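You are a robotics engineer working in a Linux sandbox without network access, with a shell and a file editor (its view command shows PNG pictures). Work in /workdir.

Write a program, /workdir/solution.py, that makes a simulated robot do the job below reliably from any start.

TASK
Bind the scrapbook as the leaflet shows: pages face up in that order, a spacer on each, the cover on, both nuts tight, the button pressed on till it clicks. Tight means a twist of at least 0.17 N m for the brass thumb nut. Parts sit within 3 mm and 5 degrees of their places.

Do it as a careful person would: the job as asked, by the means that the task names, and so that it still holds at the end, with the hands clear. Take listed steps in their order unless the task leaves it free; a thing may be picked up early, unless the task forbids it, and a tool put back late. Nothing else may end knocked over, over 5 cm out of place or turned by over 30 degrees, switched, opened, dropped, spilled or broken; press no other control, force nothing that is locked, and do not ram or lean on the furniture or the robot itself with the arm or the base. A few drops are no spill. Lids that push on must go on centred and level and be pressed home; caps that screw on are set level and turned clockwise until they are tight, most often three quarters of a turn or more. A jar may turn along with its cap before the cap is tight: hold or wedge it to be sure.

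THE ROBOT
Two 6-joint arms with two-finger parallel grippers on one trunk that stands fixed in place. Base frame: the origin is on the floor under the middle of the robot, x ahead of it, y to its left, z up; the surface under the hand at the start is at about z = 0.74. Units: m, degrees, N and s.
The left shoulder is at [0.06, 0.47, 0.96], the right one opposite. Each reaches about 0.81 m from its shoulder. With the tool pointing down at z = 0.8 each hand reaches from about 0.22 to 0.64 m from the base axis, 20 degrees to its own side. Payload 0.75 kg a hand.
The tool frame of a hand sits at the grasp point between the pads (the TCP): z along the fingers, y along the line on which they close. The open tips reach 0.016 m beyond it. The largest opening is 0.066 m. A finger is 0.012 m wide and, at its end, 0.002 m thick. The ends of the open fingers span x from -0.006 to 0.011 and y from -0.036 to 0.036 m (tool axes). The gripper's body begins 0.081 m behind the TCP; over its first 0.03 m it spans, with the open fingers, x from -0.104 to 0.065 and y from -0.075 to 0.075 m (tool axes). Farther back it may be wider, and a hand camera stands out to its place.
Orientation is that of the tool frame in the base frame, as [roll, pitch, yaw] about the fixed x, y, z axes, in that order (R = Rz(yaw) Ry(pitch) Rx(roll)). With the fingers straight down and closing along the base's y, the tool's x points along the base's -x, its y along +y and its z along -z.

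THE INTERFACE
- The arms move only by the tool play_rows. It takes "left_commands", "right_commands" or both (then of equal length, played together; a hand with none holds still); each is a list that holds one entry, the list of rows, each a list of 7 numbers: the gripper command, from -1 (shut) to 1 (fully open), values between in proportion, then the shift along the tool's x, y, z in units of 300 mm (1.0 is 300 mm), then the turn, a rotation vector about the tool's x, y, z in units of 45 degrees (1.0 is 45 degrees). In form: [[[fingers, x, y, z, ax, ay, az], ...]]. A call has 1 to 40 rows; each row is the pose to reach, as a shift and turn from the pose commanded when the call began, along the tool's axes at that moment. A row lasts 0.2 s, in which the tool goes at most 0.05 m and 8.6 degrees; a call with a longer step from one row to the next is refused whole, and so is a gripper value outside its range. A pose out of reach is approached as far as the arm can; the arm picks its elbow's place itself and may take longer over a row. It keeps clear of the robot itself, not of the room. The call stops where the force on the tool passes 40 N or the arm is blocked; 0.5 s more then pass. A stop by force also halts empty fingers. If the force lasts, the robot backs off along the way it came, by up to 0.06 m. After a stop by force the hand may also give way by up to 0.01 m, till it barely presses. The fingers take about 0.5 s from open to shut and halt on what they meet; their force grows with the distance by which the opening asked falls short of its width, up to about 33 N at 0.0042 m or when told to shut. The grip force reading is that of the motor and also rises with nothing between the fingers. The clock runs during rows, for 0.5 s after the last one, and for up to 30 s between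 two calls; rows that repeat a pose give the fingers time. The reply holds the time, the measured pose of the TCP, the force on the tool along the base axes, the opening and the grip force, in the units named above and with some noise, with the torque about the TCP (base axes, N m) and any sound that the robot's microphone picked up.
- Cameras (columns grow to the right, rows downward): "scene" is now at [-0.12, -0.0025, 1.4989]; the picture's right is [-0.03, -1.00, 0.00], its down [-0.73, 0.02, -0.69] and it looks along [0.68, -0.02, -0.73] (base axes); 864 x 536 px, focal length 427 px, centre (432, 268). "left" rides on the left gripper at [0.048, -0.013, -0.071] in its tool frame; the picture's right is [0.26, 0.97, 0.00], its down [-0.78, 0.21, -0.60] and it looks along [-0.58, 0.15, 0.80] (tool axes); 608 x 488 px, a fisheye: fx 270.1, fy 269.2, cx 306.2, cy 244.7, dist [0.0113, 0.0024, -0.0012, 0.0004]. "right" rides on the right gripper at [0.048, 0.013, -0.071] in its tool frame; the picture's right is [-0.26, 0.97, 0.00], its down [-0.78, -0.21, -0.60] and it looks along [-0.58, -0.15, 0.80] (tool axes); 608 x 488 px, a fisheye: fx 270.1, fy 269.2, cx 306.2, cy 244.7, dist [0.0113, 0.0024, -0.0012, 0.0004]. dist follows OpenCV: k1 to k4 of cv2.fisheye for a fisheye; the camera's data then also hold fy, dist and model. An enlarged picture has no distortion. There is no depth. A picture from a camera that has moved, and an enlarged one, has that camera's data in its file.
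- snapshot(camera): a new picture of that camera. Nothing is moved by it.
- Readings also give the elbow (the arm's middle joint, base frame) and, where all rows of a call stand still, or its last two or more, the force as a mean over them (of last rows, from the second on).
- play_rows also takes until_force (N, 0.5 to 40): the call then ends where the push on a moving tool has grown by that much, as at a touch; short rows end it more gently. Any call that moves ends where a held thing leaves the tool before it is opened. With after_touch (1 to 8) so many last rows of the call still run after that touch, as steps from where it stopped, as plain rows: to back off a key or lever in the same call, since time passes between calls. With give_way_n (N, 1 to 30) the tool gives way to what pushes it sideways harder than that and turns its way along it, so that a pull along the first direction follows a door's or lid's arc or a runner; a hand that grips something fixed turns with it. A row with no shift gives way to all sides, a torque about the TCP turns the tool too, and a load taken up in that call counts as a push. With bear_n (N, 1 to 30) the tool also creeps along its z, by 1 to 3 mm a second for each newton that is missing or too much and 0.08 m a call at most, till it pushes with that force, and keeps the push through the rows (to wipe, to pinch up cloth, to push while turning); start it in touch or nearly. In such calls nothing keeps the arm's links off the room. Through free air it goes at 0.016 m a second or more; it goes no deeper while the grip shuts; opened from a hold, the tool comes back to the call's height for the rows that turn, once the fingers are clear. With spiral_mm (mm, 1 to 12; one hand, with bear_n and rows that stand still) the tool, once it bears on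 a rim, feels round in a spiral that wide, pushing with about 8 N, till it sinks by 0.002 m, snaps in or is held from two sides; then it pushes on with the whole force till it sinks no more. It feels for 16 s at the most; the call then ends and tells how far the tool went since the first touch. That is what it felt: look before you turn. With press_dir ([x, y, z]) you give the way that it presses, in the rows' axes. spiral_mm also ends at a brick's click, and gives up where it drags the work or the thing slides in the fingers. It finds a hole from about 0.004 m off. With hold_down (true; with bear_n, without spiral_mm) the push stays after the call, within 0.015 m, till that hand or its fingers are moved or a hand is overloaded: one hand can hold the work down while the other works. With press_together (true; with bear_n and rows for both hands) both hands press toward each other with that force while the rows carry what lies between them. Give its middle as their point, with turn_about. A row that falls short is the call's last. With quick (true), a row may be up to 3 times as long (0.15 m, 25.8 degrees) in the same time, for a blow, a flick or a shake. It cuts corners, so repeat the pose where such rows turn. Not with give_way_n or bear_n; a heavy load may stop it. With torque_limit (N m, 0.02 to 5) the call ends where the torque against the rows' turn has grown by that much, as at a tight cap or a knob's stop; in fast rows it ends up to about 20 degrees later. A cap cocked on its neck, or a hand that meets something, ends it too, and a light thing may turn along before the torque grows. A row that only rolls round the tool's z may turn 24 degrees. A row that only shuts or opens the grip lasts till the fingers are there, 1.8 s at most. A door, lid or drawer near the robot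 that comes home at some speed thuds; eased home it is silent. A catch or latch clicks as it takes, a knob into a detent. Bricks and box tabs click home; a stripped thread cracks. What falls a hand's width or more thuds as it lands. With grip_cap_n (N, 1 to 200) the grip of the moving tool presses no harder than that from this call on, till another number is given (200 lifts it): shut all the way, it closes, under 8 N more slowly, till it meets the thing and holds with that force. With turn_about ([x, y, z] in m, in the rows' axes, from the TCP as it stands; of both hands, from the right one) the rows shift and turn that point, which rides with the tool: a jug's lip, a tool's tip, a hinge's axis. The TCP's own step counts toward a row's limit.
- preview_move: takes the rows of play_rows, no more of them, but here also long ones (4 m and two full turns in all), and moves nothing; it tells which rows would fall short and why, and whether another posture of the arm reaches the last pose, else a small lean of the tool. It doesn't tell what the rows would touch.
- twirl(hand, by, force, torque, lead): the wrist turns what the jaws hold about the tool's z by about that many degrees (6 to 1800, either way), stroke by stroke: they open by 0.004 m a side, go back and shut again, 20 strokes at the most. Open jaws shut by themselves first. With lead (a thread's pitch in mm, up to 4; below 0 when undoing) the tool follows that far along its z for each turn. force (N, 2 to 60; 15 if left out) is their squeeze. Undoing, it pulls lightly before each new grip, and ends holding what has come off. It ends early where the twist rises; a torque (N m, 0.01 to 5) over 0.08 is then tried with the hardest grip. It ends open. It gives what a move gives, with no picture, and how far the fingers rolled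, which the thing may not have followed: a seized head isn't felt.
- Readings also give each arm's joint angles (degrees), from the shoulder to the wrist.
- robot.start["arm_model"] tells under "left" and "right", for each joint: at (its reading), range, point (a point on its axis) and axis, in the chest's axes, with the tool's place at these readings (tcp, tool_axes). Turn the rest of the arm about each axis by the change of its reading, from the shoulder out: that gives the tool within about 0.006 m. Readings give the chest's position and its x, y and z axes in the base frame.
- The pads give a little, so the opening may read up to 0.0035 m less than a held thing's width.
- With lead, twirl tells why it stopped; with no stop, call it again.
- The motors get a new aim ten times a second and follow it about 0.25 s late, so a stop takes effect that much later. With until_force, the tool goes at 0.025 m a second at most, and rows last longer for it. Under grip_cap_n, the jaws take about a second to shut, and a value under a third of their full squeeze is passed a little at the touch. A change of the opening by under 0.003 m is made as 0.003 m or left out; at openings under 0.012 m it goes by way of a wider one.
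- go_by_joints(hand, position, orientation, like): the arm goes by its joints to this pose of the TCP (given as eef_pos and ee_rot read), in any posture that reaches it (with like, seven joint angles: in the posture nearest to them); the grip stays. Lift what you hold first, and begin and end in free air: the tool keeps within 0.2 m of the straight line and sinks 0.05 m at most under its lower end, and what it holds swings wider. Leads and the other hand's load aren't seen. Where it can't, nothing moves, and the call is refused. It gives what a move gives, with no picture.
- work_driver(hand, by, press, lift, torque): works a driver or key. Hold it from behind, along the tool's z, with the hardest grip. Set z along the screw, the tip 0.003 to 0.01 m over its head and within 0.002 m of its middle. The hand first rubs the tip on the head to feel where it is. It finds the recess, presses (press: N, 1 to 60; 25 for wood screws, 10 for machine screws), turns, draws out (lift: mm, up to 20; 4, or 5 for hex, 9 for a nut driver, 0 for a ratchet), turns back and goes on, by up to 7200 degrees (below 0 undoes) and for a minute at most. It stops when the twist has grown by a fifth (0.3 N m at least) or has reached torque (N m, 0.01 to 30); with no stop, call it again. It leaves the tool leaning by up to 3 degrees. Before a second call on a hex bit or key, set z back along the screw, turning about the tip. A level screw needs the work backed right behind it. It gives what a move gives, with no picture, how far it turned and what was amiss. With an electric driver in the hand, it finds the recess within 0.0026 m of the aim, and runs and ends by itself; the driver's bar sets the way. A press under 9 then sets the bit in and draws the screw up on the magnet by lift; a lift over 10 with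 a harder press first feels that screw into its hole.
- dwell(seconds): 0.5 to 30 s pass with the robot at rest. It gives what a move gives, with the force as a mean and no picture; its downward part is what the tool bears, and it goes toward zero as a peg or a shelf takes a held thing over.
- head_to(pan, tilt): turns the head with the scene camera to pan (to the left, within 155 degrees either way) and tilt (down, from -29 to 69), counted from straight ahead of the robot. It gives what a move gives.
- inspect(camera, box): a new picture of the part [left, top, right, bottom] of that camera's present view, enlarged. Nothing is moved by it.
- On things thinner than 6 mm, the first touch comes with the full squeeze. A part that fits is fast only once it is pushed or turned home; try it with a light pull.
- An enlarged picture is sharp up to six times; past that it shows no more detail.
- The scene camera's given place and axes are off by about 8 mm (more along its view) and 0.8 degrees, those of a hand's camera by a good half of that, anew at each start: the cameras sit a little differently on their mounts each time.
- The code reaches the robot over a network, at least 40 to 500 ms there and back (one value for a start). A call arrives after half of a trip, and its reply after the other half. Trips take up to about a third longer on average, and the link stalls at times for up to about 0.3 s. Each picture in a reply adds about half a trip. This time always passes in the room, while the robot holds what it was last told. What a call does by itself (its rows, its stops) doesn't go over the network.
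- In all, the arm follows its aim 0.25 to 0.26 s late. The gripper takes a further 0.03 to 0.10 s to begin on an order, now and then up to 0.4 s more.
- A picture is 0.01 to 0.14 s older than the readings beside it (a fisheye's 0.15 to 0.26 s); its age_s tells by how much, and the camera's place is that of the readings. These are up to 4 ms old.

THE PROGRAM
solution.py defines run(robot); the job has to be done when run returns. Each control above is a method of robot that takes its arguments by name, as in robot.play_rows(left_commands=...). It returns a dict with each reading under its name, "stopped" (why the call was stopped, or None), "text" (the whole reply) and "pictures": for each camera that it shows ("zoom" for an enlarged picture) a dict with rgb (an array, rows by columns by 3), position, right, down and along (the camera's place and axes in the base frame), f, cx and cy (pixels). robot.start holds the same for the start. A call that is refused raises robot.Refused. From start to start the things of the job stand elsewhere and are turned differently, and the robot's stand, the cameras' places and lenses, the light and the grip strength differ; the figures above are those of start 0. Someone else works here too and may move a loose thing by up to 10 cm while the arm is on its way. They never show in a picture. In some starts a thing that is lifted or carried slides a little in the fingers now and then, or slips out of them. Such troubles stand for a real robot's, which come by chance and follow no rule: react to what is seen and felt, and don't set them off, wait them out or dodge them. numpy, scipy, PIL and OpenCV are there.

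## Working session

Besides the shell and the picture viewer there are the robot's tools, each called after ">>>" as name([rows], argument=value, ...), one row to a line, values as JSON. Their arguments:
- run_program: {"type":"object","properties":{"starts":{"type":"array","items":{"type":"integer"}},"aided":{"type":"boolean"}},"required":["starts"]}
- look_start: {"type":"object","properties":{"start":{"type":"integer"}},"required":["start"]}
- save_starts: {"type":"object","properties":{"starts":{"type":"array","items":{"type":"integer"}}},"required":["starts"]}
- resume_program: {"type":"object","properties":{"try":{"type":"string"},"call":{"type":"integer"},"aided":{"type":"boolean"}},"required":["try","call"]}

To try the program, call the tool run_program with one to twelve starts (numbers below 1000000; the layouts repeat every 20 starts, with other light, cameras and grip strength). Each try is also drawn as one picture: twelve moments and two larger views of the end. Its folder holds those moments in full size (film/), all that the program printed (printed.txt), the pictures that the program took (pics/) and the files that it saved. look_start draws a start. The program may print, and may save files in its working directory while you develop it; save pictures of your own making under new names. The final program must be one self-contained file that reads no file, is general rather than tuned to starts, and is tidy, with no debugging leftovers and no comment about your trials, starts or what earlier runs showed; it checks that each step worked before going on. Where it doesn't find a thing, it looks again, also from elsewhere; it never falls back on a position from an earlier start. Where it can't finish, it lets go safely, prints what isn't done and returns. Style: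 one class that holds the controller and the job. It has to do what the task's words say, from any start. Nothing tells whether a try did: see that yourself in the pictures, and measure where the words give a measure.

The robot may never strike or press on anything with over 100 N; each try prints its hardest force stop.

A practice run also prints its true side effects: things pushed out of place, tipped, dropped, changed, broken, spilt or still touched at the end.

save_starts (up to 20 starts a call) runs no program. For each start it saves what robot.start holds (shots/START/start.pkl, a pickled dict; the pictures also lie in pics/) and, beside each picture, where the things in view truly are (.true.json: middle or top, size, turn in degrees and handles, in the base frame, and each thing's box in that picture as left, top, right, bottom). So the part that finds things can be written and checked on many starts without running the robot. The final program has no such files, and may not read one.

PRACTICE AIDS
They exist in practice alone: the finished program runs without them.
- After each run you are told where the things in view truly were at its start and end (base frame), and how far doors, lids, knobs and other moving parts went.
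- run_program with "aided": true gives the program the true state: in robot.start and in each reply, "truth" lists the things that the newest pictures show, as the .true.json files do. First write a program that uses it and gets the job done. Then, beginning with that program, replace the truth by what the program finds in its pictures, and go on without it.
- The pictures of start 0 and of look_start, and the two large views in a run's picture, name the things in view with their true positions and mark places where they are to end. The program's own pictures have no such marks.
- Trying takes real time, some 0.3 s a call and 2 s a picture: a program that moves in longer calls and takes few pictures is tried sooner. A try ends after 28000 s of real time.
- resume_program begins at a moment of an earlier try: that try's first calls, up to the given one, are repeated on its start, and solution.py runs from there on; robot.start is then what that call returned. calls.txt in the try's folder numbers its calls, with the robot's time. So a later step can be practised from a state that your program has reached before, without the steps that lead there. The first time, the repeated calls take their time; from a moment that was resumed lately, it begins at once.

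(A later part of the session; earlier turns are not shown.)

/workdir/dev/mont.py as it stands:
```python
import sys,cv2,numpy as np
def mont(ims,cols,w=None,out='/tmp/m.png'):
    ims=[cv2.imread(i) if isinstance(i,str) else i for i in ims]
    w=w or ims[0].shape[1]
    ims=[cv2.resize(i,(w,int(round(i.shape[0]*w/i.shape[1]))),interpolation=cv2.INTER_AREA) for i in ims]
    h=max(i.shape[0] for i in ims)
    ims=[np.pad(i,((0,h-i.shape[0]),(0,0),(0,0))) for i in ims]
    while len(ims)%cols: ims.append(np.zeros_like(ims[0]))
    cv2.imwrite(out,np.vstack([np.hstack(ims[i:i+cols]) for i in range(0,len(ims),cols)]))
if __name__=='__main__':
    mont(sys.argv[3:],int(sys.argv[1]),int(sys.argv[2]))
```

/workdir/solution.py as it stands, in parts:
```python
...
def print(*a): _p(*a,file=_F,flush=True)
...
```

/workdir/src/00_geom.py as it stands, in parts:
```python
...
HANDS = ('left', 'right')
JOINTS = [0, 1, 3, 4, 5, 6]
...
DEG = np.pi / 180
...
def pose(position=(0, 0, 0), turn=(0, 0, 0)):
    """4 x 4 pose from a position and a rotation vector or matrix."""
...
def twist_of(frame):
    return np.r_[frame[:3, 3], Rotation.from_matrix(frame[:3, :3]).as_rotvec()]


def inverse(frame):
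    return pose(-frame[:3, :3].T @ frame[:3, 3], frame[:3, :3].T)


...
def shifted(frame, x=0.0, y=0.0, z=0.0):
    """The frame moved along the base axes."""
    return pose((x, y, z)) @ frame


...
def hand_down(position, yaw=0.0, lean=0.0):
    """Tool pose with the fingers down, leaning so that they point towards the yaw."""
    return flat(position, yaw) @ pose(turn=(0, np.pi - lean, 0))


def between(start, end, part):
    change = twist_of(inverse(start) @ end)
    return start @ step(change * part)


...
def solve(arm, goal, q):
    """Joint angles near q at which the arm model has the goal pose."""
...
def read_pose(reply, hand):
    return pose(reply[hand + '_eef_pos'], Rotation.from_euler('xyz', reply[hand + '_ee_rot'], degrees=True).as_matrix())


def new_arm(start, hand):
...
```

```bash
cd /workdir/dev; cat > e4.py <<'E'
import pickle
np.set_printoptions(precision=2,suppress=True,linewidth=200)
_F=open('out.txt','w')
def log(*a): print(*a,file=_F,flush=True,end=' ')
class C:
    def __init__(s,r):
        s.r=r;s.last=r.start;s.arms={h:new_arm(r.start,h) for h in HANDS};s.take(r.start)
        for a in s.arms.values(): a.aim=a.read
    def take(s,rep):
        s.last=rep
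        for h,a in s.arms.items(): a.read=read_pose(rep,h);a.q=solve(a,a.read,np.radians(rep[h+'_joint angles'])[JOINTS])
    def play(s,a,aim,pace=.03,hold=1):
        ch=twist_of(inverse(a.aim)@aim)
        n=int(max(1,np.ceil(np.linalg.norm(ch[:3])/pace),np.ceil(np.linalg.norm(ch[3:])/(6*DEG))))
        rows=[[a.grip,*map(float,ch*min(1,k/n)/([.3]*3+[45*DEG]*3))] for k in range(1,n+1+hold)]
        s.take(s.r.play_rows(**{a.hand+'_commands':[rows]}));a.aim=aim
    def go(s,a,goal,turn=True,gain=1,**k):
        R=goal[:3,:3]@a.read[:3,:3].T@a.aim[:3,:3] if turn else a.aim[:3,:3]
        d=(goal[:3,3]-a.read[:3,3])*[gain,gain,1]
        s.play(a,pose(a.aim[:3,3]+d,R),**k)
        t=a.read;e=np.r_[(t[:3,3]-goal[:3,3])*1000,twist_of(pose(turn=t[:3,:3]@goal[:3,:3].T))[3:]/DEG]
        log(e.round(1) if turn else e[:3].round(1))
def run(robot):
    c=C(robot);L,R=c.arms['left'],c.arms['right']
    c.go(R,hand_down([.3,-.47,1.05]))
    for a,pick,P,ln in((L,[.455,.36,.79],[.44,.008,.85],9),(L,[.28,0,.79],[.44,.08,.85],0),(R,[.455,-.17,.79],[.44,.008,.85],15)):
      for gain in (1,.7):
        log('\nhover');g=hand_down(pick,0,ln*DEG)
        c.go(a,shifted(g,z=.09));c.go(a,shifted(g,z=.03));c.go(a,shifted(g,z=.02))
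        log('\ndown')
        for z in (0.01,0.003,0): c.go(a,shifted(g,z=z),False,gain)
        log('\nup');c.go(a,shifted(g,z=.1))
        log('\nlook');g=hand_down(P,0,ln*DEG)
        c.go(a,shifted(g,y=-.02,z=.05));c.go(a,shifted(g,y=-.02,z=.025));c.go(a,shifted(g,y=-.02,z=.02))
        log('\nover')
        for z in (.017,.013,.009,.006,.004,.004,.004): c.go(a,shifted(g,z=z),False,gain)
        log('\nthread')
        for z in np.arange(-.002,-.07,-.008): c.go(a,shifted(g,z=z),False,gain,pace=.004)
        c.go(a,shifted(g,z=.05))
      if P[1]>.05: c.go(a,hand_down([.3,.47,1.05]))
E
cat ../src/00_geom.py e4.py > ../solution.py
```

```text
(no output)
```

>>> run_program(starts=[21])

```text
start 21: the program ran to its end; ended at 220 s after 164 calls; force stops 0; side effects: none; picture: runs/012_start21/film.png
truly, at the start (base frame, m): green leaf page middle [0.56, 0.33, 0.763], turned -90.0 degrees; spacer strip middle [0.344, -0.074, 0.755], turned 72.0 degrees; red heart page middle [0.56, 0.16, 0.763], turned -90.0 degrees; spacer strip middle [0.41, -0.225, 0.755], turned -93.0 degrees; blue domino page middle [0.41, 0.33, 0.763], turned -90.0 degrees; spacer strip middle [0.41, -0.28, 0.755], turned -90.0 degrees; yellow house page middle [0.56, -0.2, 0.763], turned -90.0 degrees; spacer strip middle [0.41, -0.335, 0.755], turned -87.0 degrees; pink tile page middle [0.41, 0.16, 0.763], turned -90.0 degrees; spacer strip middle [0.385, -0.448, 0.755], turned 30.0 degrees; black front cover middle [0.56, -0.37, 0.763], turned -90.0 degrees; brass thumb nut middle [0.394, 0.013, 0.757], turned -23.0 degrees; brass thumb nut middle [0.452, 0.003, 0.757], turned 107.0 degrees; orange cover button middle [0.454, -0.121, 0.756], turned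 175.0 degrees; glue book project board middle [0.485, -0.02, 0.749], turned -90.0 degrees; back cover with posts middle [0.545, -0.02, 0.788], turned -90.0 degrees
truly, at the end (base frame, m): green leaf page middle [0.56, 0.33, 0.763], turned -90.0 degrees; spacer strip middle [0.344, -0.074, 0.755], turned 72.0 degrees; red heart page middle [0.56, 0.16, 0.763], turned -90.0 degrees; spacer strip middle [0.41, -0.225, 0.755], turned -93.0 degrees; blue domino page middle [0.41, 0.33, 0.763], turned -90.0 degrees; spacer strip middle [0.41, -0.28, 0.755], turned -90.0 degrees; yellow house page middle [0.56, -0.2, 0.763], turned -90.0 degrees; spacer strip middle [0.41, -0.335, 0.755], turned -87.0 degrees; pink tile page middle [0.41, 0.16, 0.763], turned -90.0 degrees; spacer strip middle [0.385, -0.448, 0.755], turned 30.0 degrees; black front cover middle [0.56, -0.37, 0.763], turned -90.0 degrees; brass thumb nut middle [0.394, 0.013, 0.757], turned -23.0 degrees; brass thumb nut middle [0.452, 0.003, 0.757], turned 107.0 degrees; orange cover button middle [0.456, -0.179, 0.756], turned 176.0 degrees; glue book project board middle [0.485, -0.02, 0.749], turned -90.0 degrees; back cover with posts middle [0.545, -0.02, 0.788], turned -90.0 degrees
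```

```bash
cd /workdir; cat runs/012_start21/out.txt | sed 's/  */ /g;s/\[ /[/g;s/ \]/]/g;s/\b0\././g'
```

```text
[-.4 -.4 -.5 .6 .4 -.1] 
hover [.5 -3.4 4.7 -.6 -. .2] [1.1 1.5 -3.4 -.2 -.2 .1] [-.8 .3 -.9 . .3 -.1] 
down [-.2 -.1 2.2] [.5 -.7 .] [-.1 -.5 .3] 
up [-5.5 1.5 -13. .5 1.8 -.3] 
look [4.5 10.7 10.8 .4 -1.5 .5] [.4 .4 1.3 -. -.1 .] [-.2 1.3 -8.7 .8 .5 -.2] 
over [-2.2 -1.9 -8.3] [-1.5 -1.5 -.4] [.5 .9 1.6] [1.1 .4 3.2] [.2 1. -1.2] [. 1.2 -1.] [.7 .3 3.9] 
thread [1. -1.2 5.4] [.4 -1.2 1.5] [-2.7 2.1 -6.5] [.6 -2. 10.1] [.3 -2.1 3.6] [-.1 -1.7 .5] [.3 -.3 -.2] [.1 .3 .5] [. .4 .1] [-2.5 5.6 -22.9 1.6 1. .3] 
hover [2.3 -2.1 10.6 -1.6 .1 -.] [3.5 -1.2 9.8 -.4 -1.1 .2] [-.3 -.8 .8 -.2 -.2 -.] 
down [-.6 -1. -.8] [-1.1 -.9 -.7] [-1.6 -.4 -1.] 
up [-4.9 1.6 -13. .7 1.6 -.1] 
look [2.5 8.9 8.9 .4 -1. -.] [2.5 .1 2.6 -.1 -.7 .3] [.5 -1.5 1.7 -.2 -. .1] 
over [-2.9 -6.4 -18.1] [-1.2 -3.2 -.6] [-1.7 -.2 -.5] [.8 1.2 2.7] [1.4 -.1 3.3] [.8 .4 .] [.7 .4 .1] 
thread [.7 1. .4] [1.5 -.5 7.8] [1.4 -2.6 6.3] [.2 -1.4 1.4] [-.1 -1. .1] [-1. -.1 -.5] [-.5 -.4 -.4] [-.7 -.5 -.4] [-.2 -1. .9] [-3. 5.4 -22.4 1.9 1.4 .1] 
hover [3. -2.5 8.4 .1 -1.3 .3] [.2 -2.3 15.9 -1.9 -.5 .3] [-1.5 2.6 -1.7 .4 .5 -.2] 
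down [-.2 .8 -1.2] [.2 .1 -1.1] [.5 -.8 -.1] 
up [.1 4.3 -18.4 1.9 .6 .2] 
look [.3 -2.3 15.9 -1.6 -.6 -.] [1. -1.9 4.5 -.7 -.2 -.] [.2 -.2 1.3 -.1 .1 .] 
over [-3. .4 -17.1] [-3.2 1. -4.3] [1.6 -.7 8.1] [2.4 -1.8 5.7] [-.1 .7 -2.] [-.1 .7 -2.] [-.6 1.5 -1.7] 
thread [1.2 -.2 7.1] [2.1 -1.8 3.7] [1.3 -1.1 1.6] [-1. .9 .2] [-1.4 1.2 -1.1] [-1.3 1.3 -3.3] [-.2 -.6 .6] [.8 -1.8 .2] [1.4 -2.4 3.5] [-3.6 5.2 -21.9 1.6 1.6 -.] 
hover [2.9 -.9 5.6 .2 -.7 -.5] [2.1 -1.9 15.2 -1.5 -1.2 .6] [-1.3 1.4 -2.2 .4 .3 -.2] 
down [-1.2 1.3 -.7] [-.9 .1 -.2] [-.9 -.2 .8] 
up [-1.9 2.9 -16. 1.1 .6 -.3] 
look [3.2 -2.6 15.4 -1.6 -.4 .6] [1.1 -2.4 3.3 -.4 -.4 -.2] [-.4 -.8 .5 .1 .1 -.2] 
over [-1.3 -4.4 -16.9] [-2.1 -2.9 -.9] [-1.5 -.4 .5] [-.1 -.7 3.4] [-.7 .4 1.4] [-.6 .4 1.5] [.1 -.1 1.7] 
thread [2.7 -1.6 6.8] [1.4 -.2 3.2] [1.4 -.3 -.1] [.5 .6 .] [.4 .6 -.4] [.6 .4 -.7] [.7 .1 .3] [-.3 . -.5] [. -.6 .3] [-4.6 4.2 -19.9 1.6 1.6 -.1] [2. -1.6 8.3 -2.1 -.7 .3] 
hover [-1.1 .7 2.9 -.7 .3 .] [3.1 3.6 5.3 .2 -.5 .2] [. -.2 -.3 .3 -.2 -.2] 
down [.1 . -1.1] [.5 .1 -.6] [.6 . .2] 
up [-4.4 -5.5 -16.4 -1.3 1.5 -.2] 
look [1.4 .3 11.4 .3 -.9 .5] [2.3 2.4 5. .4 -.6 -.2] [.2 . -.2 -. -.1 -.2] 
over [.2 -1.6 -2.9] [.6 -1. -.3] [-.5 .7 .6] [.4 2. 2.1] [-1.9 -1.1 -8.1] [-.8 .1 .2] [.1 -.5 .5] 
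thread [.9 .5 4.7] [.7 .7 2.8] [-.1 -.4 -.8] [.5 .4 1.6] [.6 . -.5] [.2 -.2 -1.] [.9 .7 1.2] [-.3 -.9 -.1] [-1.8 -2.2 -4.7] [-1.3 .5 -18.3 -1.3 .8 .2] 
hover [.6 .5 8.1 1. .1 -.2] [2.8 2.3 15. 1.3 -1.5 .4] [-1.1 -1.8 -2.3 -.4 .4 -.2] 
down [-2.3 -2.1 -1.4] [-.6 -.3 -.1] [-.5 .1 .9] 
up [-3.8 .1 -14.2 -.5 .8 .1] 
look [3.5 1.4 13.4 .5 -.9 .2] [2.1 -1.1 .8 .2 -.4 -.] [-.1 -.6 -1.1 -.3 .1 -.2] 
over [-.4 -6.3 -.2] [.6 -2.4 .4] [1. -.9 .3] [.3 .3 2.8] [.2 1.2 .2] [-.7 .8 -1.5] [-.8 . -2.5] 
thread [-.3 .7 3.3] [-.7 .7 2.5] [-.2 1.2 -1.] [-.1 1.3 .5] [.4 .7 .6] [-.2 -.5 -1.1] [. -.5 .3] [-.1 -1.2 -2.4] [-.1 -1. -.1] [-.2 -4.1 -20. -1.5 1. .] 
```

```bash
cd /workdir/dev; cat > e4.py <<'E'
import pickle
np.set_printoptions(precision=2,suppress=True,linewidth=200)
_F=open('out.txt','w')
def log(*a): print(*a,file=_F,flush=True,end=' ')
class C:
    def __init__(s,r):
        s.r=r;s.last=r.start;s.arms={h:new_arm(r.start,h) for h in HANDS};s.take(r.start)
        for a in s.arms.values(): a.aim=a.read
    def take(s,rep):
        s.last=rep
        for h,a in s.arms.items(): a.read=read_pose(rep,h);a.q=solve(a,a.read,np.radians(rep[h+'_joint angles'])[JOINTS])
    def play(s,a,legs,hold=1):
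        rows=[];at=a.aim
        for aim,pace in legs:
            ch=twist_of(inverse(at)@aim)
            n=int(max(1,np.ceil(np.linalg.norm(ch[:3])/pace),np.ceil(np.linalg.norm(ch[3:])/(6*DEG))))
            rows+=[[a.grip,*map(float,twist_of(inverse(a.aim)@between(at,aim,k/n))/([.3]*3+[45*DEG]*3))] for k in range(1,n+1)];at=aim
        s.take(s.r.play_rows(**{a.hand+'_commands':[rows+rows[-1:]*hold]}));a.aim=at
    def err(s,a,goal,rot=False):
        t=a.read;e=np.r_[(t[:3,3]-goal[:3,3])*1000,twist_of(pose(turn=t[:3,:3]@goal[:3,:3].T))[3:]/DEG]
        u=goal[:2,3]-a.base[:2,3];u/=np.linalg.norm(u);e[:2]=[e[:2]@u,e[1]*u[0]-e[0]*u[1]]
        log(e.round(1) if rot else e[:3].round(1))
    def come(s,a,aim):
        u=aim[:2,3]-a.base[:2,3];u/=np.linalg.norm(u);t=np.array([-u[1],u[0]])*a.side
        s.play(a,[(shifted(aim,*(u*.004+t*.007),.035),.03),(shifted(aim,z=.015),.012),(aim,.006)])
def run(robot):
    c=C(robot);L,R=c.arms['left'],c.arms['right']
    c.play(R,[(hand_down([.3,-.47,1.05]),.04)])
    for a,P,ln in((L,[.44,.008,.85],9),(L,[.44,.008,.85],20),(L,[.44,.08,.85],0),(R,[.44,.008,.85],15),(R,[.44,.008,.85],26)):
      for rep in range(2):
        g=hand_down(np.array(P)+[.003*rep,.002*rep,0],0,ln*DEG);log(f'\n{a.hand} {ln}')
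        c.play(a,[(hand_down([.35,.25*a.side,.9],0,ln*DEG),.04)])
        t=shifted(g,z=.008);aim=t
        for i,gain in enumerate((1,1,.6,.5)):
            c.come(a,aim);c.err(a,t,i<2)
            if i<3: aim=pose(aim[:3,3]+gain*(t[:3,3]-a.read[:3,3]),t[:3,:3]@a.read[:3,:3].T@aim[:3,:3] if i==0 else aim[:3,:3])
        log('\n   thread')
        for z in (.003,-.003,-.012,-.024,-.036,-.048,-.06): c.play(a,[(shifted(aim,z=z-.008),.004)]);c.err(a,shifted(g,z=z))
        c.play(a,[(shifted(g,z=.06),.03)])
      if P[1]>.05: c.play(a,[(hand_down([.3,.47,1.05]),.04)])
E
cat ../src/00_geom.py e4.py > ../solution.py
```

```text
(no output)
```

>>> run_program(starts=[22])

```text
start 22: the program ran to its end; ended at 298 s after 132 calls; force stops 0; side effects: none; picture: runs/013_start22/film.png
truly, at the start (base frame, m): green leaf page middle [0.56, 0.33, 0.763], turned -90.0 degrees; spacer strip middle [0.383, -0.077, 0.755], turned 168.0 degrees; red heart page middle [0.56, 0.16, 0.763], turned -90.0 degrees; spacer strip middle [0.41, -0.225, 0.755], turned -93.0 degrees; blue domino page middle [0.41, 0.33, 0.763], turned -90.0 degrees; spacer strip middle [0.373, -0.269, 0.755], turned 97.0 degrees; yellow house page middle [0.56, -0.2, 0.763], turned -90.0 degrees; spacer strip middle [0.41, -0.335, 0.755], turned -87.0 degrees; pink tile page middle [0.41, 0.16, 0.763], turned -90.0 degrees; spacer strip middle [0.437, -0.417, 0.755], turned 36.0 degrees; black front cover middle [0.56, -0.37, 0.763], turned -90.0 degrees; brass thumb nut middle [0.447, -0.06, 0.757], turned 177.0 degrees; brass thumb nut middle [0.427, 0.033, 0.757], turned -175.0 degrees; orange cover button middle [0.463, -0.017, 0.756], turned -80.0 degrees; glue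 book project board middle [0.485, -0.02, 0.749], turned -90.0 degrees; back cover with posts middle [0.545, -0.02, 0.788], turned -90.0 degrees
truly, at the end (base frame, m): green leaf page middle [0.56, 0.33, 0.763], turned -90.0 degrees; spacer strip middle [0.383, -0.077, 0.755], turned 168.0 degrees; red heart page middle [0.56, 0.16, 0.763], turned -90.0 degrees; spacer strip middle [0.41, -0.225, 0.755], turned -93.0 degrees; blue domino page middle [0.41, 0.33, 0.763], turned -90.0 degrees; spacer strip middle [0.373, -0.269, 0.755], turned 97.0 degrees; yellow house page middle [0.56, -0.2, 0.763], turned -90.0 degrees; spacer strip middle [0.41, -0.335, 0.755], turned -87.0 degrees; pink tile page middle [0.41, 0.16, 0.763], turned -90.0 degrees; spacer strip middle [0.437, -0.417, 0.755], turned 36.0 degrees; black front cover middle [0.56, -0.37, 0.763], turned -90.0 degrees; brass thumb nut middle [0.447, -0.06, 0.757], turned 177.0 degrees; brass thumb nut middle [0.427, 0.033, 0.757], turned -175.0 degrees; orange cover button middle [0.463, -0.017, 0.756], turned -80.0 degrees; glue book project board middle [0.485, -0.02, 0.749], turned -90.0 degrees; back cover with posts middle [0.545, -0.02, 0.788], turned -90.0 degrees
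```

```bash
cd /workdir; cat runs/013_start22/out.txt | sed 's/  */ /g;s/\[ /[/g;s/ \]/]/g;s/\b0\././g'
```

```text
left 9 [1.8 2. 4.5 -.3 .1 -.] [-.6 -1.4 -4.2 .2 .1 -.1] [-1.4 .2 -7.2] [.1 .2 -1.2] 
 thread [.1 .4 -.3] [.2 .1 1.2] [-.1 .1 1.7] [1.2 -.2 7.4] [2.4 -. 10.5] [1.4 -.3 9.2] [2.1 -.1 10.8] 
left 9 [-.5 .4 -2.6 .3 .5 .] [-.6 .5 -5.7 .4 .3 -.] [1.5 .2 4.6] [-1.9 .7 -7.5] 
 thread [-1.5 .2 -3.7] [.8 . 2.5] [1.6 -.8 7.2] [2.8 -.8 13.2] [3. -.6 13.5] [2.4 -.7 12.] [2.5 -.6 12.3] 
left 20 [1.8 -.7 8.2 -.7 -.2 -.1] [.3 1.3 -.7 -.1 .1 .2] [-1. -.3 -2.5] [.1 -.6 .3] 
 thread [.1 -.6 1.9] [.9 -.8 2.4] [.8 -.6 1.7] [1.3 -.5 2.5] [.9 -.5 .7] [1.5 -.5 1.9] [.9 -.3 2.5] 
left 20 [2.1 .8 6.9 -.6 -.2 .2] [-1.6 .6 -1.4 .4 .2 -.1] [1.1 -.8 1.9] [1.1 .4 .2] 
 thread [.7 .4 .6] [.1 .2 -.5] [.5 -.4 1.5] [.5 -.3 1.8] [.6 -.4 .5] [1.5 -.4 1.4] [.4 -.2 .3] 
left 0 [1.6 -.4 8.4 -.9 -.3 .1] [. 1.6 -.2 .2 . .] [-.1 -1. -1.1] [1.3 .9 .5] 
 thread [1.1 .6 .5] [-.1 .5 -1.5] [1. -.6 .] [.9 -.3 .3] [1. -.6 -1.4] [1.3 -.4 .2] [.9 -.3 -.7] 
left 0 [2.1 .9 7.4 -.6 -.3 .2] [.3 -.6 1.2 -.1 . -.3] [.3 .1 -.7] [-.7 .3 -2.2] 
 thread [-.7 -. -1.2] [-.8 .1 -.1] [.1 -.1 .] [-.4 -.1 -.4] [. -.3 -.2] [.5 -.4 -.7] [-.2 -.2 -1.1] 
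right 15 [2.4 -1. 4.4 .2 -.2 .2] [-.8 -.3 -4.7 -.5 .4 -.3] [-2.3 -.6 -4.8] [-.7 .2 -1.6] 
 thread [.1 .5 2.] [-.1 .6 3.] [1.6 .6 6.9] [2. .6 8.1] [1.9 .5 7.] [2.2 .6 7.3] [.7 .4 6.8] 
right 15 [.7 -.2 2.5 -.1 . -.1] [.7 -1.7 -2.5 -.3 .1 .2] [-3.4 .9 -9.7] [.5 .2 -2.1] 
 thread [-.4 .2 -3.4] [-.2 -. -.5] [1.4 .1 5.4] [2.5 .3 10.1] [2.1 .3 10.9] [2.5 .4 10.1] [2.6 -.1 10.4] 
right 26 [1.7 -1.2 4. . -.1 .1] [-.7 -.4 -3.2 -.3 -. -.] [-.1 1.1 -.2] [.6 -. 1.2] 
 thread [.7 .1 3.3] [1.2 .3 3.9] [1. .3 3.7] [1.3 -. 3.9] [1.2 .2 3.8] [.8 .3 3.8] [.5 .2 3.] 
right 26 [.8 -.9 4.2 -. -.1 -.] [-.6 -.9 -1.3 -.2 -. .] [1.5 1. 2.3] [.2 1.3 -.8] 
 thread [-.2 1.4 .3] [-. 1.5 .3] [.5 1.2 1.2] [.8 1.1 .2] [.3 1. .9] [.5 .9 -.5] [.2 .8 -1.] 
```

```bash
cd /workdir/dev
cat > e5.py <<'E'
import pickle
class C:
    def __init__(s,r):
        s.r=r;s.last=r.start;s.arms={h:new_arm(r.start,h) for h in HANDS};s.take(r.start)
        for a in s.arms.values(): a.aim=a.read
        s.log=[]
    def take(s,rep):
        s.last=rep
        for h,a in s.arms.items(): a.read=read_pose(rep,h);a.q=solve(a,a.read,np.radians(rep[h+'_joint angles'])[JOINTS])
    def play(s,a,legs,hold=3):
        rows=[];at=a.aim
        for aim,pace in legs:
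            ch=twist_of(inverse(at)@aim)
            n=int(max(1,np.ceil(np.linalg.norm(ch[:3])/pace),np.ceil(np.linalg.norm(ch[3:])/(8*DEG))))
            rows+=[[a.grip,*map(float,twist_of(inverse(a.aim)@between(at,aim,k/n))/([.3]*3+[45*DEG]*3))] for k in range(1,n+1)];at=aim
        s.take(s.r.play_rows(**{a.hand+'_commands':[rows+rows[-1:]*hold]}));a.aim=at
    def snap(s,c,box=None):
        r=s.r.snapshot(camera=c) if box is None else s.r.inspect(camera=c,box=box)
        s.log.append(dict(cam=c,pic=list(r['pictures'].values())[0],truth=r.get('truth'),q=s.arms[c].q.copy() if c in s.arms else None))
def run(robot):
    c=C(robot)
    for a in c.arms.values(): c.play(a,[(shifted(a.aim,z=.05),.04),(hand_down([.3,.47*a.side,1.05]),.04)])
    robot.head_to(pan=0,tilt=48)
    c.snap('scene')
    for b in ([160,225,448,404],[416,225,704,404],[288,60,576,239]): c.snap('scene',b)
    for a in c.arms.values():
        for x,y,z,yaw,ln in [(.42,.34,.89,0,0),(.34,.36,.95,0,-12),(.46,.28,.88,0,25),(.43,.20,.88,70,0),(.43,.22,.88,-70,0),(.42,.12,.89,0,0),(.42,.06,.89,-35,22),(.33,.05,.89,20,0)]:
            c.play(a,[(hand_down([x,y*a.side,z],yaw*DEG*a.side,ln*DEG),.04)]);c.snap(a.hand)
        c.play(a,[(hand_down([.3,.47*a.side,1.05]),.04)])
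    pickle.dump(dict(start=robot.start,log=c.log),open('log.pkl','wb'))
E
cat ../src/00_geom.py e5.py > ../solution.py
```

```text
(no output)
```

>>> run_program(starts=[40,43,44,45,47,49,52,55,57,58], aided=true)

```text
start 40: the program ran to its end; ended at 73 s after 41 calls; force stops 0; side effects: none; picture: runs/014_start40/film.png
truly, at the start (base frame, m): green leaf page middle [0.51, 0.38, 0.763], turned -90.0 degrees; spacer strip middle [0.325, -0.013, 0.755], turned -91.0 degrees; red heart page middle [0.51, 0.21, 0.763], turned -90.0 degrees; spacer strip middle [0.36, -0.175, 0.755], turned -93.0 degrees; blue domino page middle [0.36, 0.38, 0.763], turned -90.0 degrees; spacer strip middle [0.272, -0.202, 0.75], turned 2.0 degrees; yellow house page middle [0.51, -0.15, 0.763], turned -90.0 degrees; spacer strip middle [0.36, -0.285, 0.755], turned -87.0 degrees; pink tile page middle [0.36, 0.21, 0.763], turned -90.0 degrees; spacer strip middle [0.34, -0.387, 0.755], turned 101.0 degrees; black front cover middle [0.51, -0.32, 0.763], turned -90.0 degrees; brass thumb nut middle [0.4, -0.036, 0.757], turned 88.0 degrees; brass thumb nut middle [0.393, 0.102, 0.757], turned 35.0 degrees; orange cover button middle [0.372, -0.079, 0.756], turned -96.0 degrees; glue book project board middle [0.435, 0.03, 0.749], turned -90.0 degrees; back cover with posts middle [0.495, 0.03, 0.788], turned -90.0 degrees
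truly, at the end (base frame, m): green leaf page middle [0.51, 0.38, 0.763], turned -90.0 degrees; spacer strip middle [0.325, -0.013, 0.755], turned -91.0 degrees; red heart page middle [0.51, 0.21, 0.763], turned -90.0 degrees; spacer strip middle [0.36, -0.175, 0.755], turned -93.0 degrees; blue domino page middle [0.36, 0.38, 0.763], turned -90.0 degrees; spacer strip middle [0.272, -0.202, 0.75], turned 2.0 degrees; yellow house page middle [0.51, -0.15, 0.763], turned -90.0 degrees; spacer strip middle [0.36, -0.285, 0.755], turned -87.0 degrees; pink tile page middle [0.36, 0.21, 0.763], turned -90.0 degrees; spacer strip middle [0.34, -0.387, 0.755], turned 101.0 degrees; black front cover middle [0.51, -0.32, 0.763], turned -90.0 degrees; brass thumb nut middle [0.4, -0.036, 0.757], turned 88.0 degrees; brass thumb nut middle [0.393, 0.102, 0.757], turned 35.0 degrees; orange cover button middle [0.372, -0.079, 0.756], turned -96.0 degrees

start 43: the program ran to its end; ended at 62 s after 41 calls; force stops 0; side effects: none; picture: runs/014_start43/film.png
truly, at the start (base frame, m): green leaf page middle [0.56, 0.38, 0.763], turned -90.0 degrees; spacer strip middle [0.41, -0.12, 0.755], turned -88.0 degrees; red heart page middle [0.56, 0.21, 0.763], turned -90.0 degrees; spacer strip middle [0.41, -0.175, 0.755], turned -93.0 degrees; blue domino page middle [0.41, 0.38, 0.763], turned -90.0 degrees; spacer strip middle [0.41, -0.23, 0.755], turned -90.0 degrees; yellow house page middle [0.56, -0.15, 0.763], turned -90.0 degrees; spacer strip middle [0.433, -0.398, 0.755], turned 15.0 degrees; pink tile page middle [0.41, 0.21, 0.763], turned -90.0 degrees; spacer strip middle [0.352, -0.375, 0.755], turned -28.0 degrees; black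 front cover middle [0.56, -0.32, 0.763], turned -90.0 degrees; brass thumb nut middle [0.455, -0.022, 0.757], turned -143.0 degrees; brass thumb nut middle [0.395, -0.07, 0.757], turned -102.0 degrees; orange cover button middle [0.391, 0.102, 0.756], turned 16.0 degrees; glue book project board middle [0.485, 0.03, 0.749], turned -90.0 degrees; back cover with posts middle [0.545, 0.03, 0.788], turned -90.0 degrees
truly, at the end (base frame, m): green leaf page middle [0.56, 0.38, 0.763], turned -90.0 degrees; spacer strip middle [0.41, -0.12, 0.755], turned -88.0 degrees; red heart page middle [0.56, 0.21, 0.763], turned -90.0 degrees; spacer strip middle [0.41, -0.175, 0.755], turned -93.0 degrees; blue domino page middle [0.41, 0.38, 0.763], turned -90.0 degrees; spacer strip middle [0.41, -0.23, 0.755], turned -90.0 degrees; yellow house page middle [0.56, -0.15, 0.763], turned -90.0 degrees; spacer strip middle [0.433, -0.398, 0.755], turned 15.0 degrees; pink tile page middle [0.41, 0.21, 0.763], turned -90.0 degrees; spacer strip middle [0.352, -0.375, 0.755], turned -28.0 degrees; black front cover middle [0.56, -0.32, 0.763], turned -90.0 degrees; brass thumb nut middle [0.455, -0.022, 0.757], turned -143.0 degrees; brass thumb nut middle [0.395, -0.07, 0.757], turned -102.0 degrees; orange cover button middle [0.391, 0.102, 0.756], turned 16.0 degrees

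start 44: the program ran to its end; ended at 73 s after 41 calls; force stops 0; side effects: none; picture: runs/014_start44/film.png
truly, at the start (base frame, m): green leaf page middle [0.56, 0.33, 0.763], turned -90.0 degrees; spacer strip middle [0.378, -0.136, 0.755], turned -122.0 degrees; red heart page middle [0.56, 0.16, 0.763], turned -90.0 degrees; spacer strip middle [0.364, 0.05, 0.755], turned -81.0 degrees; blue domino page middle [0.41, 0.33, 0.763], turned -90.0 degrees; spacer strip middle [0.441, -0.277, 0.755], turned -113.0 degrees; yellow house page middle [0.56, -0.2, 0.763], turned -90.0 degrees; spacer strip middle [0.41, -0.335, 0.755], turned -87.0 degrees; pink tile page middle [0.41, 0.16, 0.763], turned -90.0 degrees; spacer strip middle [0.428, -0.438, 0.755], turned -42.0 degrees; black front cover middle [0.56, -0.37, 0.763], turned -90.0 degrees; brass thumb nut middle [0.453, 0.06, 0.757], turned 176.0 degrees; brass thumb nut middle [0.43, -0.073, 0.757], turned 0.0 degrees; orange cover button middle [0.456, -0.019, 0.756], turned 9.0 degrees; glue book project board middle [0.485, -0.02, 0.749], turned -90.0 degrees; back cover with posts middle [0.545, -0.02, 0.788], turned -90.0 degrees
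truly, at the end (base frame, m): green leaf page middle [0.56, 0.33, 0.763], turned -90.0 degrees; spacer strip middle [0.378, -0.136, 0.755], turned -122.0 degrees; red heart page middle [0.56, 0.16, 0.763], turned -90.0 degrees; spacer strip middle [0.364, 0.05, 0.755], turned -81.0 degrees; blue domino page middle [0.41, 0.33, 0.763], turned -90.0 degrees; spacer strip middle [0.441, -0.277, 0.755], turned -113.0 degrees; yellow house page middle [0.56, -0.2, 0.763], turned -90.0 degrees; spacer strip middle [0.41, -0.335, 0.755], turned -87.0 degrees; pink tile page middle [0.41, 0.16, 0.763], turned -90.0 degrees; spacer strip middle [0.428, -0.438, 0.755], turned -42.0 degrees; black front cover middle [0.56, -0.37, 0.763], turned -90.0 degrees; brass thumb nut middle [0.453, 0.06, 0.757], turned 176.0 degrees; brass thumb nut middle [0.43, -0.073, 0.757], turned 0.0 degrees; orange cover button middle [0.456, -0.019, 0.756], turned 9.0 degrees

start 45: the program ran to its end; ended at 70 s after 41 calls; force stops 0; side effects: none; picture: runs/014_start45/film.png
truly, at the start (base frame, m): green leaf page middle [0.51, 0.38, 0.763], turned -90.0 degrees; spacer strip middle [0.275, 0.108, 0.749], turned 0.0 degrees; red heart page middle [0.51, 0.21, 0.763], turned -90.0 degrees; spacer strip middle [0.26, -0.068, 0.744], turned -2.0 degrees; blue domino page middle [0.36, 0.38, 0.763], turned -90.0 degrees; spacer strip middle [0.355, -0.081, 0.755], turned 30.0 degrees; yellow house page middle [0.51, -0.15, 0.763], turned -90.0 degrees; spacer strip middle [0.34, -0.39, 0.755], turned 107.0 degrees; pink tile page middle [0.36, 0.21, 0.763], turned -90.0 degrees; spacer strip middle [0.34, -0.28, 0.755], turned -94.0 degrees; black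 front cover middle [0.51, -0.32, 0.763], turned -90.0 degrees; brass thumb nut middle [0.389, 0.024, 0.757], turned 95.0 degrees; brass thumb nut middle [0.347, 0.058, 0.757], turned 12.0 degrees; orange cover button middle [0.397, 0.088, 0.756], turned -83.0 degrees; glue book project board middle [0.435, 0.03, 0.749], turned -90.0 degrees; back cover with posts middle [0.495, 0.03, 0.788], turned -90.0 degrees
truly, at the end (base frame, m): green leaf page middle [0.51, 0.38, 0.763], turned -90.0 degrees; spacer strip middle [0.275, 0.108, 0.749], turned 0.0 degrees; red heart page middle [0.51, 0.21, 0.763], turned -90.0 degrees; spacer strip middle [0.26, -0.068, 0.744], turned -2.0 degrees; blue domino page middle [0.36, 0.38, 0.763], turned -90.0 degrees; spacer strip middle [0.355, -0.081, 0.755], turned 30.0 degrees; yellow house page middle [0.51, -0.15, 0.763], turned -90.0 degrees; spacer strip middle [0.34, -0.39, 0.755], turned 107.0 degrees; pink tile page middle [0.36, 0.21, 0.763], turned -90.0 degrees; spacer strip middle [0.34, -0.28, 0.755], turned -94.0 degrees; black front cover middle [0.51, -0.32, 0.763], turned -90.0 degrees; brass thumb nut middle [0.389, 0.024, 0.757], turned 95.0 degrees; brass thumb nut middle [0.347, 0.058, 0.757], turned 12.0 degrees; orange cover button middle [0.397, 0.088, 0.756], turned -83.0 degrees

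start 47: the program ran to its end; ended at 65 s after 41 calls; force stops 0; side effects: none; picture: runs/014_start47/film.png
truly, at the start (base frame, m): green leaf page middle [0.56, 0.33, 0.763], turned -90.0 degrees; spacer strip middle [0.464, -0.144, 0.755], turned -171.0 degrees; red heart page middle [0.56, 0.16, 0.763], turned -90.0 degrees; spacer strip middle [0.348, -0.205, 0.755], turned -179.0 degrees; blue domino page middle [0.41, 0.33, 0.763], turned -90.0 degrees; spacer strip middle [0.41, -0.28, 0.755], turned -90.0 degrees; yellow house page middle [0.56, -0.2, 0.763], turned -90.0 degrees; spacer strip middle [0.41, -0.335, 0.755], turned -87.0 degrees; pink tile page middle [0.41, 0.16, 0.763], turned -90.0 degrees; spacer strip middle [0.393, -0.447, 0.755], turned 42.0 degrees; black front cover middle [0.56, -0.37, 0.763], turned -90.0 degrees; brass thumb nut middle [0.444, 0.054, 0.757], turned -117.0 degrees; brass thumb nut middle [0.448, -0.041, 0.757], turned -90.0 degrees; orange cover button middle [0.401, 0.04, 0.757], turned 146.0 degrees; glue book project board middle [0.485, -0.02, 0.749], turned -90.0 degrees; back cover with posts middle [0.545, -0.02, 0.788], turned -90.0 degrees
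truly, at the end (base frame, m): green leaf page middle [0.56, 0.33, 0.763], turned -90.0 degrees; spacer strip middle [0.464, -0.144, 0.755], turned -171.0 degrees; red heart page middle [0.56, 0.16, 0.763], turned -90.0 degrees; spacer strip middle [0.348, -0.205, 0.755], turned -179.0 degrees; blue domino page middle [0.41, 0.33, 0.763], turned -90.0 degrees; spacer strip middle [0.41, -0.28, 0.755], turned -90.0 degrees; yellow house page middle [0.56, -0.2, 0.763], turned -90.0 degrees; spacer strip middle [0.41, -0.335, 0.755], turned -87.0 degrees; pink tile page middle [0.41, 0.16, 0.763], turned -90.0 degrees; spacer strip middle [0.393, -0.447, 0.755], turned 42.0 degrees; black front cover middle [0.56, -0.37, 0.763], turned -90.0 degrees; brass thumb nut middle [0.444, 0.054, 0.757], turned -117.0 degrees; brass thumb nut middle [0.448, -0.041, 0.757], turned -90.0 degrees; orange cover button middle [0.401, 0.04, 0.757], turned 146.0 degrees

start 49: the program ran to its end; ended at 62 s after 41 calls; force stops 0; side effects: none; picture: runs/014_start49/film.png
truly, at the start (base frame, m): green leaf page middle [0.56, 0.28, 0.763], turned -90.0 degrees; spacer strip middle [0.368, -0.218, 0.755], turned 91.0 degrees; red heart page middle [0.56, 0.11, 0.763], turned -90.0 degrees; spacer strip middle [0.41, -0.275, 0.755], turned -93.0 degrees; blue domino page middle [0.41, 0.28, 0.763], turned -90.0 degrees; spacer strip middle [0.352, -0.332, 0.755], turned -88.0 degrees; yellow house page middle [0.56, -0.25, 0.763], turned -90.0 degrees; spacer strip middle [0.377, -0.422, 0.755], turned 4.0 degrees; pink tile page middle [0.41, 0.11, 0.763], turned -90.0 degrees; spacer strip middle [0.448, -0.452, 0.755], turned -48.0 degrees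; black front cover middle [0.56, -0.42, 0.763], turned -90.0 degrees; brass thumb nut middle [0.434, -0.131, 0.757], turned -128.0 degrees; brass thumb nut middle [0.464, 0.01, 0.757], turned -4.0 degrees; orange cover button middle [0.446, -0.06, 0.756], turned 163.0 degrees; glue book project board middle [0.485, -0.07, 0.749], turned -90.0 degrees; back cover with posts middle [0.545, -0.07, 0.788], turned -90.0 degrees
truly, at the end (base frame, m): green leaf page middle [0.56, 0.28, 0.763], turned -90.0 degrees; spacer strip middle [0.368, -0.218, 0.755], turned 91.0 degrees; red heart page middle [0.56, 0.11, 0.763], turned -90.0 degrees; spacer strip middle [0.41, -0.275, 0.755], turned -93.0 degrees; blue domino page middle [0.41, 0.28, 0.763], turned -90.0 degrees; spacer strip middle [0.352, -0.332, 0.755], turned -88.0 degrees; yellow house page middle [0.56, -0.25, 0.763], turned -90.0 degrees; spacer strip middle [0.377, -0.422, 0.755], turned 4.0 degrees; pink tile page middle [0.41, 0.11, 0.763], turned -90.0 degrees; spacer strip middle [0.448, -0.452, 0.755], turned -48.0 degrees; black front cover middle [0.56, -0.42, 0.763], turned -90.0 degrees; brass thumb nut middle [0.434, -0.131, 0.757], turned -128.0 degrees; brass thumb nut middle [0.464, 0.01, 0.757], turned -4.0 degrees; orange cover button middle [0.446, -0.06, 0.756], turned 163.0 degrees

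start 52: the program ran to its end; ended at 70 s after 41 calls; force stops 0; side effects: none; picture: runs/014_start52/film.png
truly, at the start (base frame, m): green leaf page middle [0.51, 0.38, 0.763], turned -90.0 degrees; spacer strip middle [0.316, -0.127, 0.755], turned -82.0 degrees; red heart page middle [0.51, 0.21, 0.763], turned -90.0 degrees; spacer strip middle [0.36, -0.175, 0.755], turned -93.0 degrees; blue domino page middle [0.36, 0.38, 0.763], turned -90.0 degrees; spacer strip middle [0.318, -0.044, 0.755], turned 126.0 degrees; yellow house page middle [0.51, -0.15, 0.763], turned -90.0 degrees; spacer strip middle [0.36, -0.285, 0.755], turned -87.0 degrees; pink tile page middle [0.36, 0.21, 0.763], turned -90.0 degrees; spacer strip middle [0.392, -0.346, 0.755], turned -65.0 degrees; black front cover middle [0.51, -0.32, 0.763], turned -90.0 degrees; brass thumb nut middle [0.378, 0.087, 0.757], turned 44.0 degrees; brass thumb nut middle [0.35, 0.03, 0.757], turned -90.0 degrees; orange cover button middle [0.403, -0.053, 0.756], turned -169.0 degrees; glue book project board middle [0.435, 0.03, 0.749], turned -90.0 degrees; back cover with posts middle [0.495, 0.03, 0.788], turned -90.0 degrees
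truly, at the end (base frame, m): green leaf page middle [0.51, 0.38, 0.763], turned -90.0 degrees; spacer strip middle [0.316, -0.127, 0.755], turned -82.0 degrees; red heart page middle [0.51, 0.21, 0.763], turned -90.0 degrees; spacer strip middle [0.36, -0.175, 0.755], turned -93.0 degrees; blue domino page middle [0.36, 0.38, 0.763], turned -90.0 degrees; spacer strip middle [0.318, -0.044, 0.755], turned 126.0 degrees; yellow house page middle [0.51, -0.15, 0.763], turned -90.0 degrees; spacer strip middle [0.36, -0.285, 0.755], turned -87.0 degrees; pink tile page middle [0.36, 0.21, 0.763], turned -90.0 degrees; spacer strip middle [0.392, -0.346, 0.755], turned -65.0 degrees; black front cover middle [0.51, -0.32, 0.763], turned -90.0 degrees; brass thumb nut middle [0.378, 0.087, 0.757], turned 44.0 degrees; brass thumb nut middle [0.35, 0.03, 0.757], turned -90.0 degrees; orange cover button middle [0.403, -0.053, 0.756], turned -169.0 degrees

start 55: the program ran to its end; ended at 76 s after 41 calls; force stops 0; side effects: none; picture: runs/014_start55/film.png
truly, at the start (base frame, m): green leaf page middle [0.51, 0.38, 0.763], turned -90.0 degrees; spacer strip middle [0.305, -0.088, 0.755], turned 128.0 degrees; red heart page middle [0.51, 0.21, 0.763], turned -90.0 degrees; spacer strip middle [0.36, -0.175, 0.755], turned -93.0 degrees; blue domino page middle [0.36, 0.38, 0.763], turned -90.0 degrees; spacer strip middle [0.274, -0.322, 0.749], turned 179.0 degrees; yellow house page middle [0.51, -0.15, 0.763], turned -90.0 degrees; spacer strip middle [0.342, -0.255, 0.755], turned 12.0 degrees; pink tile page middle [0.36, 0.21, 0.763], turned -90.0 degrees; spacer strip middle [0.36, -0.34, 0.755], turned -92.0 degrees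; black front cover middle [0.51, -0.32, 0.763], turned -90.0 degrees; brass thumb nut middle [0.373, 0.082, 0.757], turned -45.0 degrees; brass thumb nut middle [0.392, 0.033, 0.757], turned -7.0 degrees; orange cover button middle [0.384, -0.052, 0.756], turned 113.0 degrees; glue book project board middle [0.435, 0.03, 0.749], turned -90.0 degrees; back cover with posts middle [0.495, 0.03, 0.788], turned -90.0 degrees
truly, at the end (base frame, m): green leaf page middle [0.51, 0.38, 0.763], turned -90.0 degrees; spacer strip middle [0.305, -0.088, 0.755], turned 128.0 degrees; red heart page middle [0.51, 0.21, 0.763], turned -90.0 degrees; spacer strip middle [0.36, -0.175, 0.755], turned -93.0 degrees; blue domino page middle [0.36, 0.38, 0.763], turned -90.0 degrees; spacer strip middle [0.274, -0.322, 0.749], turned 179.0 degrees; yellow house page middle [0.51, -0.15, 0.763], turned -90.0 degrees; spacer strip middle [0.342, -0.255, 0.755], turned 12.0 degrees; pink tile page middle [0.36, 0.21, 0.763], turned -90.0 degrees; spacer strip middle [0.36, -0.34, 0.755], turned -92.0 degrees; black front cover middle [0.51, -0.32, 0.763], turned -90.0 degrees; brass thumb nut middle [0.373, 0.082, 0.757], turned -45.0 degrees; brass thumb nut middle [0.392, 0.033, 0.757], turned -7.0 degrees; orange cover button middle [0.384, -0.052, 0.756], turned 113.0 degrees

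start 57: the program ran to its end; ended at 65 s after 41 calls; force stops 0; side effects: none; picture: runs/014_start57/film.png
truly, at the start (base frame, m): green leaf page middle [0.56, 0.38, 0.763], turned -90.0 degrees; spacer strip middle [0.334, 0.018, 0.755], turned -32.0 degrees; red heart page middle [0.56, 0.21, 0.763], turned -90.0 degrees; spacer strip middle [0.41, -0.175, 0.755], turned -93.0 degrees; blue domino page middle [0.41, 0.38, 0.763], turned -90.0 degrees; spacer strip middle [0.386, -0.114, 0.755], turned 73.0 degrees; yellow house page middle [0.56, -0.15, 0.763], turned -90.0 degrees; spacer strip middle [0.41, -0.285, 0.755], turned -87.0 degrees; pink tile page middle [0.41, 0.21, 0.763], turned -90.0 degrees; spacer strip middle [0.431, -0.361, 0.755], turned 87.0 degrees; black front cover middle [0.56, -0.32, 0.763], turned -90.0 degrees; brass thumb nut middle [0.4, 0.09, 0.757], turned -90.0 degrees; brass thumb nut middle [0.448, -0.037, 0.757], turned 27.0 degrees; orange cover button middle [0.459, 0.055, 0.756], turned -69.0 degrees; glue book project board middle [0.485, 0.03, 0.749], turned -90.0 degrees; back cover with posts middle [0.545, 0.03, 0.788], turned -90.0 degrees
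truly, at the end (base frame, m): green leaf page middle [0.56, 0.38, 0.763], turned -90.0 degrees; spacer strip middle [0.334, 0.018, 0.755], turned -32.0 degrees; red heart page middle [0.56, 0.21, 0.763], turned -90.0 degrees; spacer strip middle [0.41, -0.175, 0.755], turned -93.0 degrees; blue domino page middle [0.41, 0.38, 0.763], turned -90.0 degrees; spacer strip middle [0.386, -0.114, 0.755], turned 73.0 degrees; yellow house page middle [0.56, -0.15, 0.763], turned -90.0 degrees; spacer strip middle [0.41, -0.285, 0.755], turned -87.0 degrees; pink tile page middle [0.41, 0.21, 0.763], turned -90.0 degrees; spacer strip middle [0.431, -0.361, 0.755], turned 87.0 degrees; black front cover middle [0.56, -0.32, 0.763], turned -90.0 degrees; brass thumb nut middle [0.4, 0.09, 0.757], turned -90.0 degrees; brass thumb nut middle [0.448, -0.037, 0.757], turned 27.0 degrees; orange cover button middle [0.459, 0.055, 0.756], turned -69.0 degrees

start 58: the program ran to its end; ended at 62 s after 41 calls; force stops 0; side effects: none; picture: runs/014_start58/film.png
truly, at the start (base frame, m): green leaf page middle [0.51, 0.38, 0.763], turned -90.0 degrees; spacer strip middle [0.259, -0.012, 0.744], turned -2.0 degrees; red heart page middle [0.51, 0.21, 0.763], turned -90.0 degrees; spacer strip middle [0.36, -0.175, 0.755], turned -93.0 degrees; blue domino page middle [0.36, 0.38, 0.763], turned -90.0 degrees; spacer strip middle [0.36, -0.23, 0.755], turned -90.0 degrees; yellow house page middle [0.51, -0.15, 0.763], turned -90.0 degrees; spacer strip middle [0.336, -0.275, 0.755], turned -78.0 degrees; pink tile page middle [0.36, 0.21, 0.763], turned -90.0 degrees; spacer strip middle [0.332, -0.347, 0.755], turned 121.0 degrees; black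 front cover middle [0.51, -0.32, 0.763], turned -90.0 degrees; brass thumb nut middle [0.394, 0.067, 0.757], turned -49.0 degrees; brass thumb nut middle [0.35, 0.03, 0.757], turned -90.0 degrees; orange cover button middle [0.408, -0.008, 0.756], turned 176.0 degrees; glue book project board middle [0.435, 0.03, 0.749], turned -90.0 degrees; back cover with posts middle [0.495, 0.03, 0.788], turned -90.0 degrees
truly, at the end (base frame, m): green leaf page middle [0.51, 0.38, 0.763], turned -90.0 degrees; spacer strip middle [0.259, -0.012, 0.744], turned -2.0 degrees; red heart page middle [0.51, 0.21, 0.763], turned -90.0 degrees; spacer strip middle [0.36, -0.175, 0.755], turned -93.0 degrees; blue domino page middle [0.36, 0.38, 0.763], turned -90.0 degrees; spacer strip middle [0.36, -0.23, 0.755], turned -90.0 degrees; yellow house page middle [0.51, -0.15, 0.763], turned -90.0 degrees; spacer strip middle [0.336, -0.275, 0.755], turned -78.0 degrees; pink tile page middle [0.36, 0.21, 0.763], turned -90.0 degrees; spacer strip middle [0.332, -0.347, 0.755], turned 121.0 degrees; black front cover middle [0.51, -0.32, 0.763], turned -90.0 degrees; brass thumb nut middle [0.394, 0.067, 0.757], turned -49.0 degrees; brass thumb nut middle [0.35, 0.03, 0.757], turned -90.0 degrees; orange cover button middle [0.408, -0.008, 0.756], turned 176.0 degrees
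```

```bash
cd /workdir/dev; cat > b2.py <<'E'
import pickle,glob,sys
from mont import mont
ims=[]
for s in (43,45,47,52,55,57):
    L=pickle.load(open(f'../runs/014_start{s}/log.pkl','rb'))['log']
    ims+=[L[i]['pic']['rgb'][...,::-1].copy() for i in (1,2)]
mont(ims,4,500)
E
rm -f /tmp/m.png; python3 b2.py
```

```text
(no output)
```

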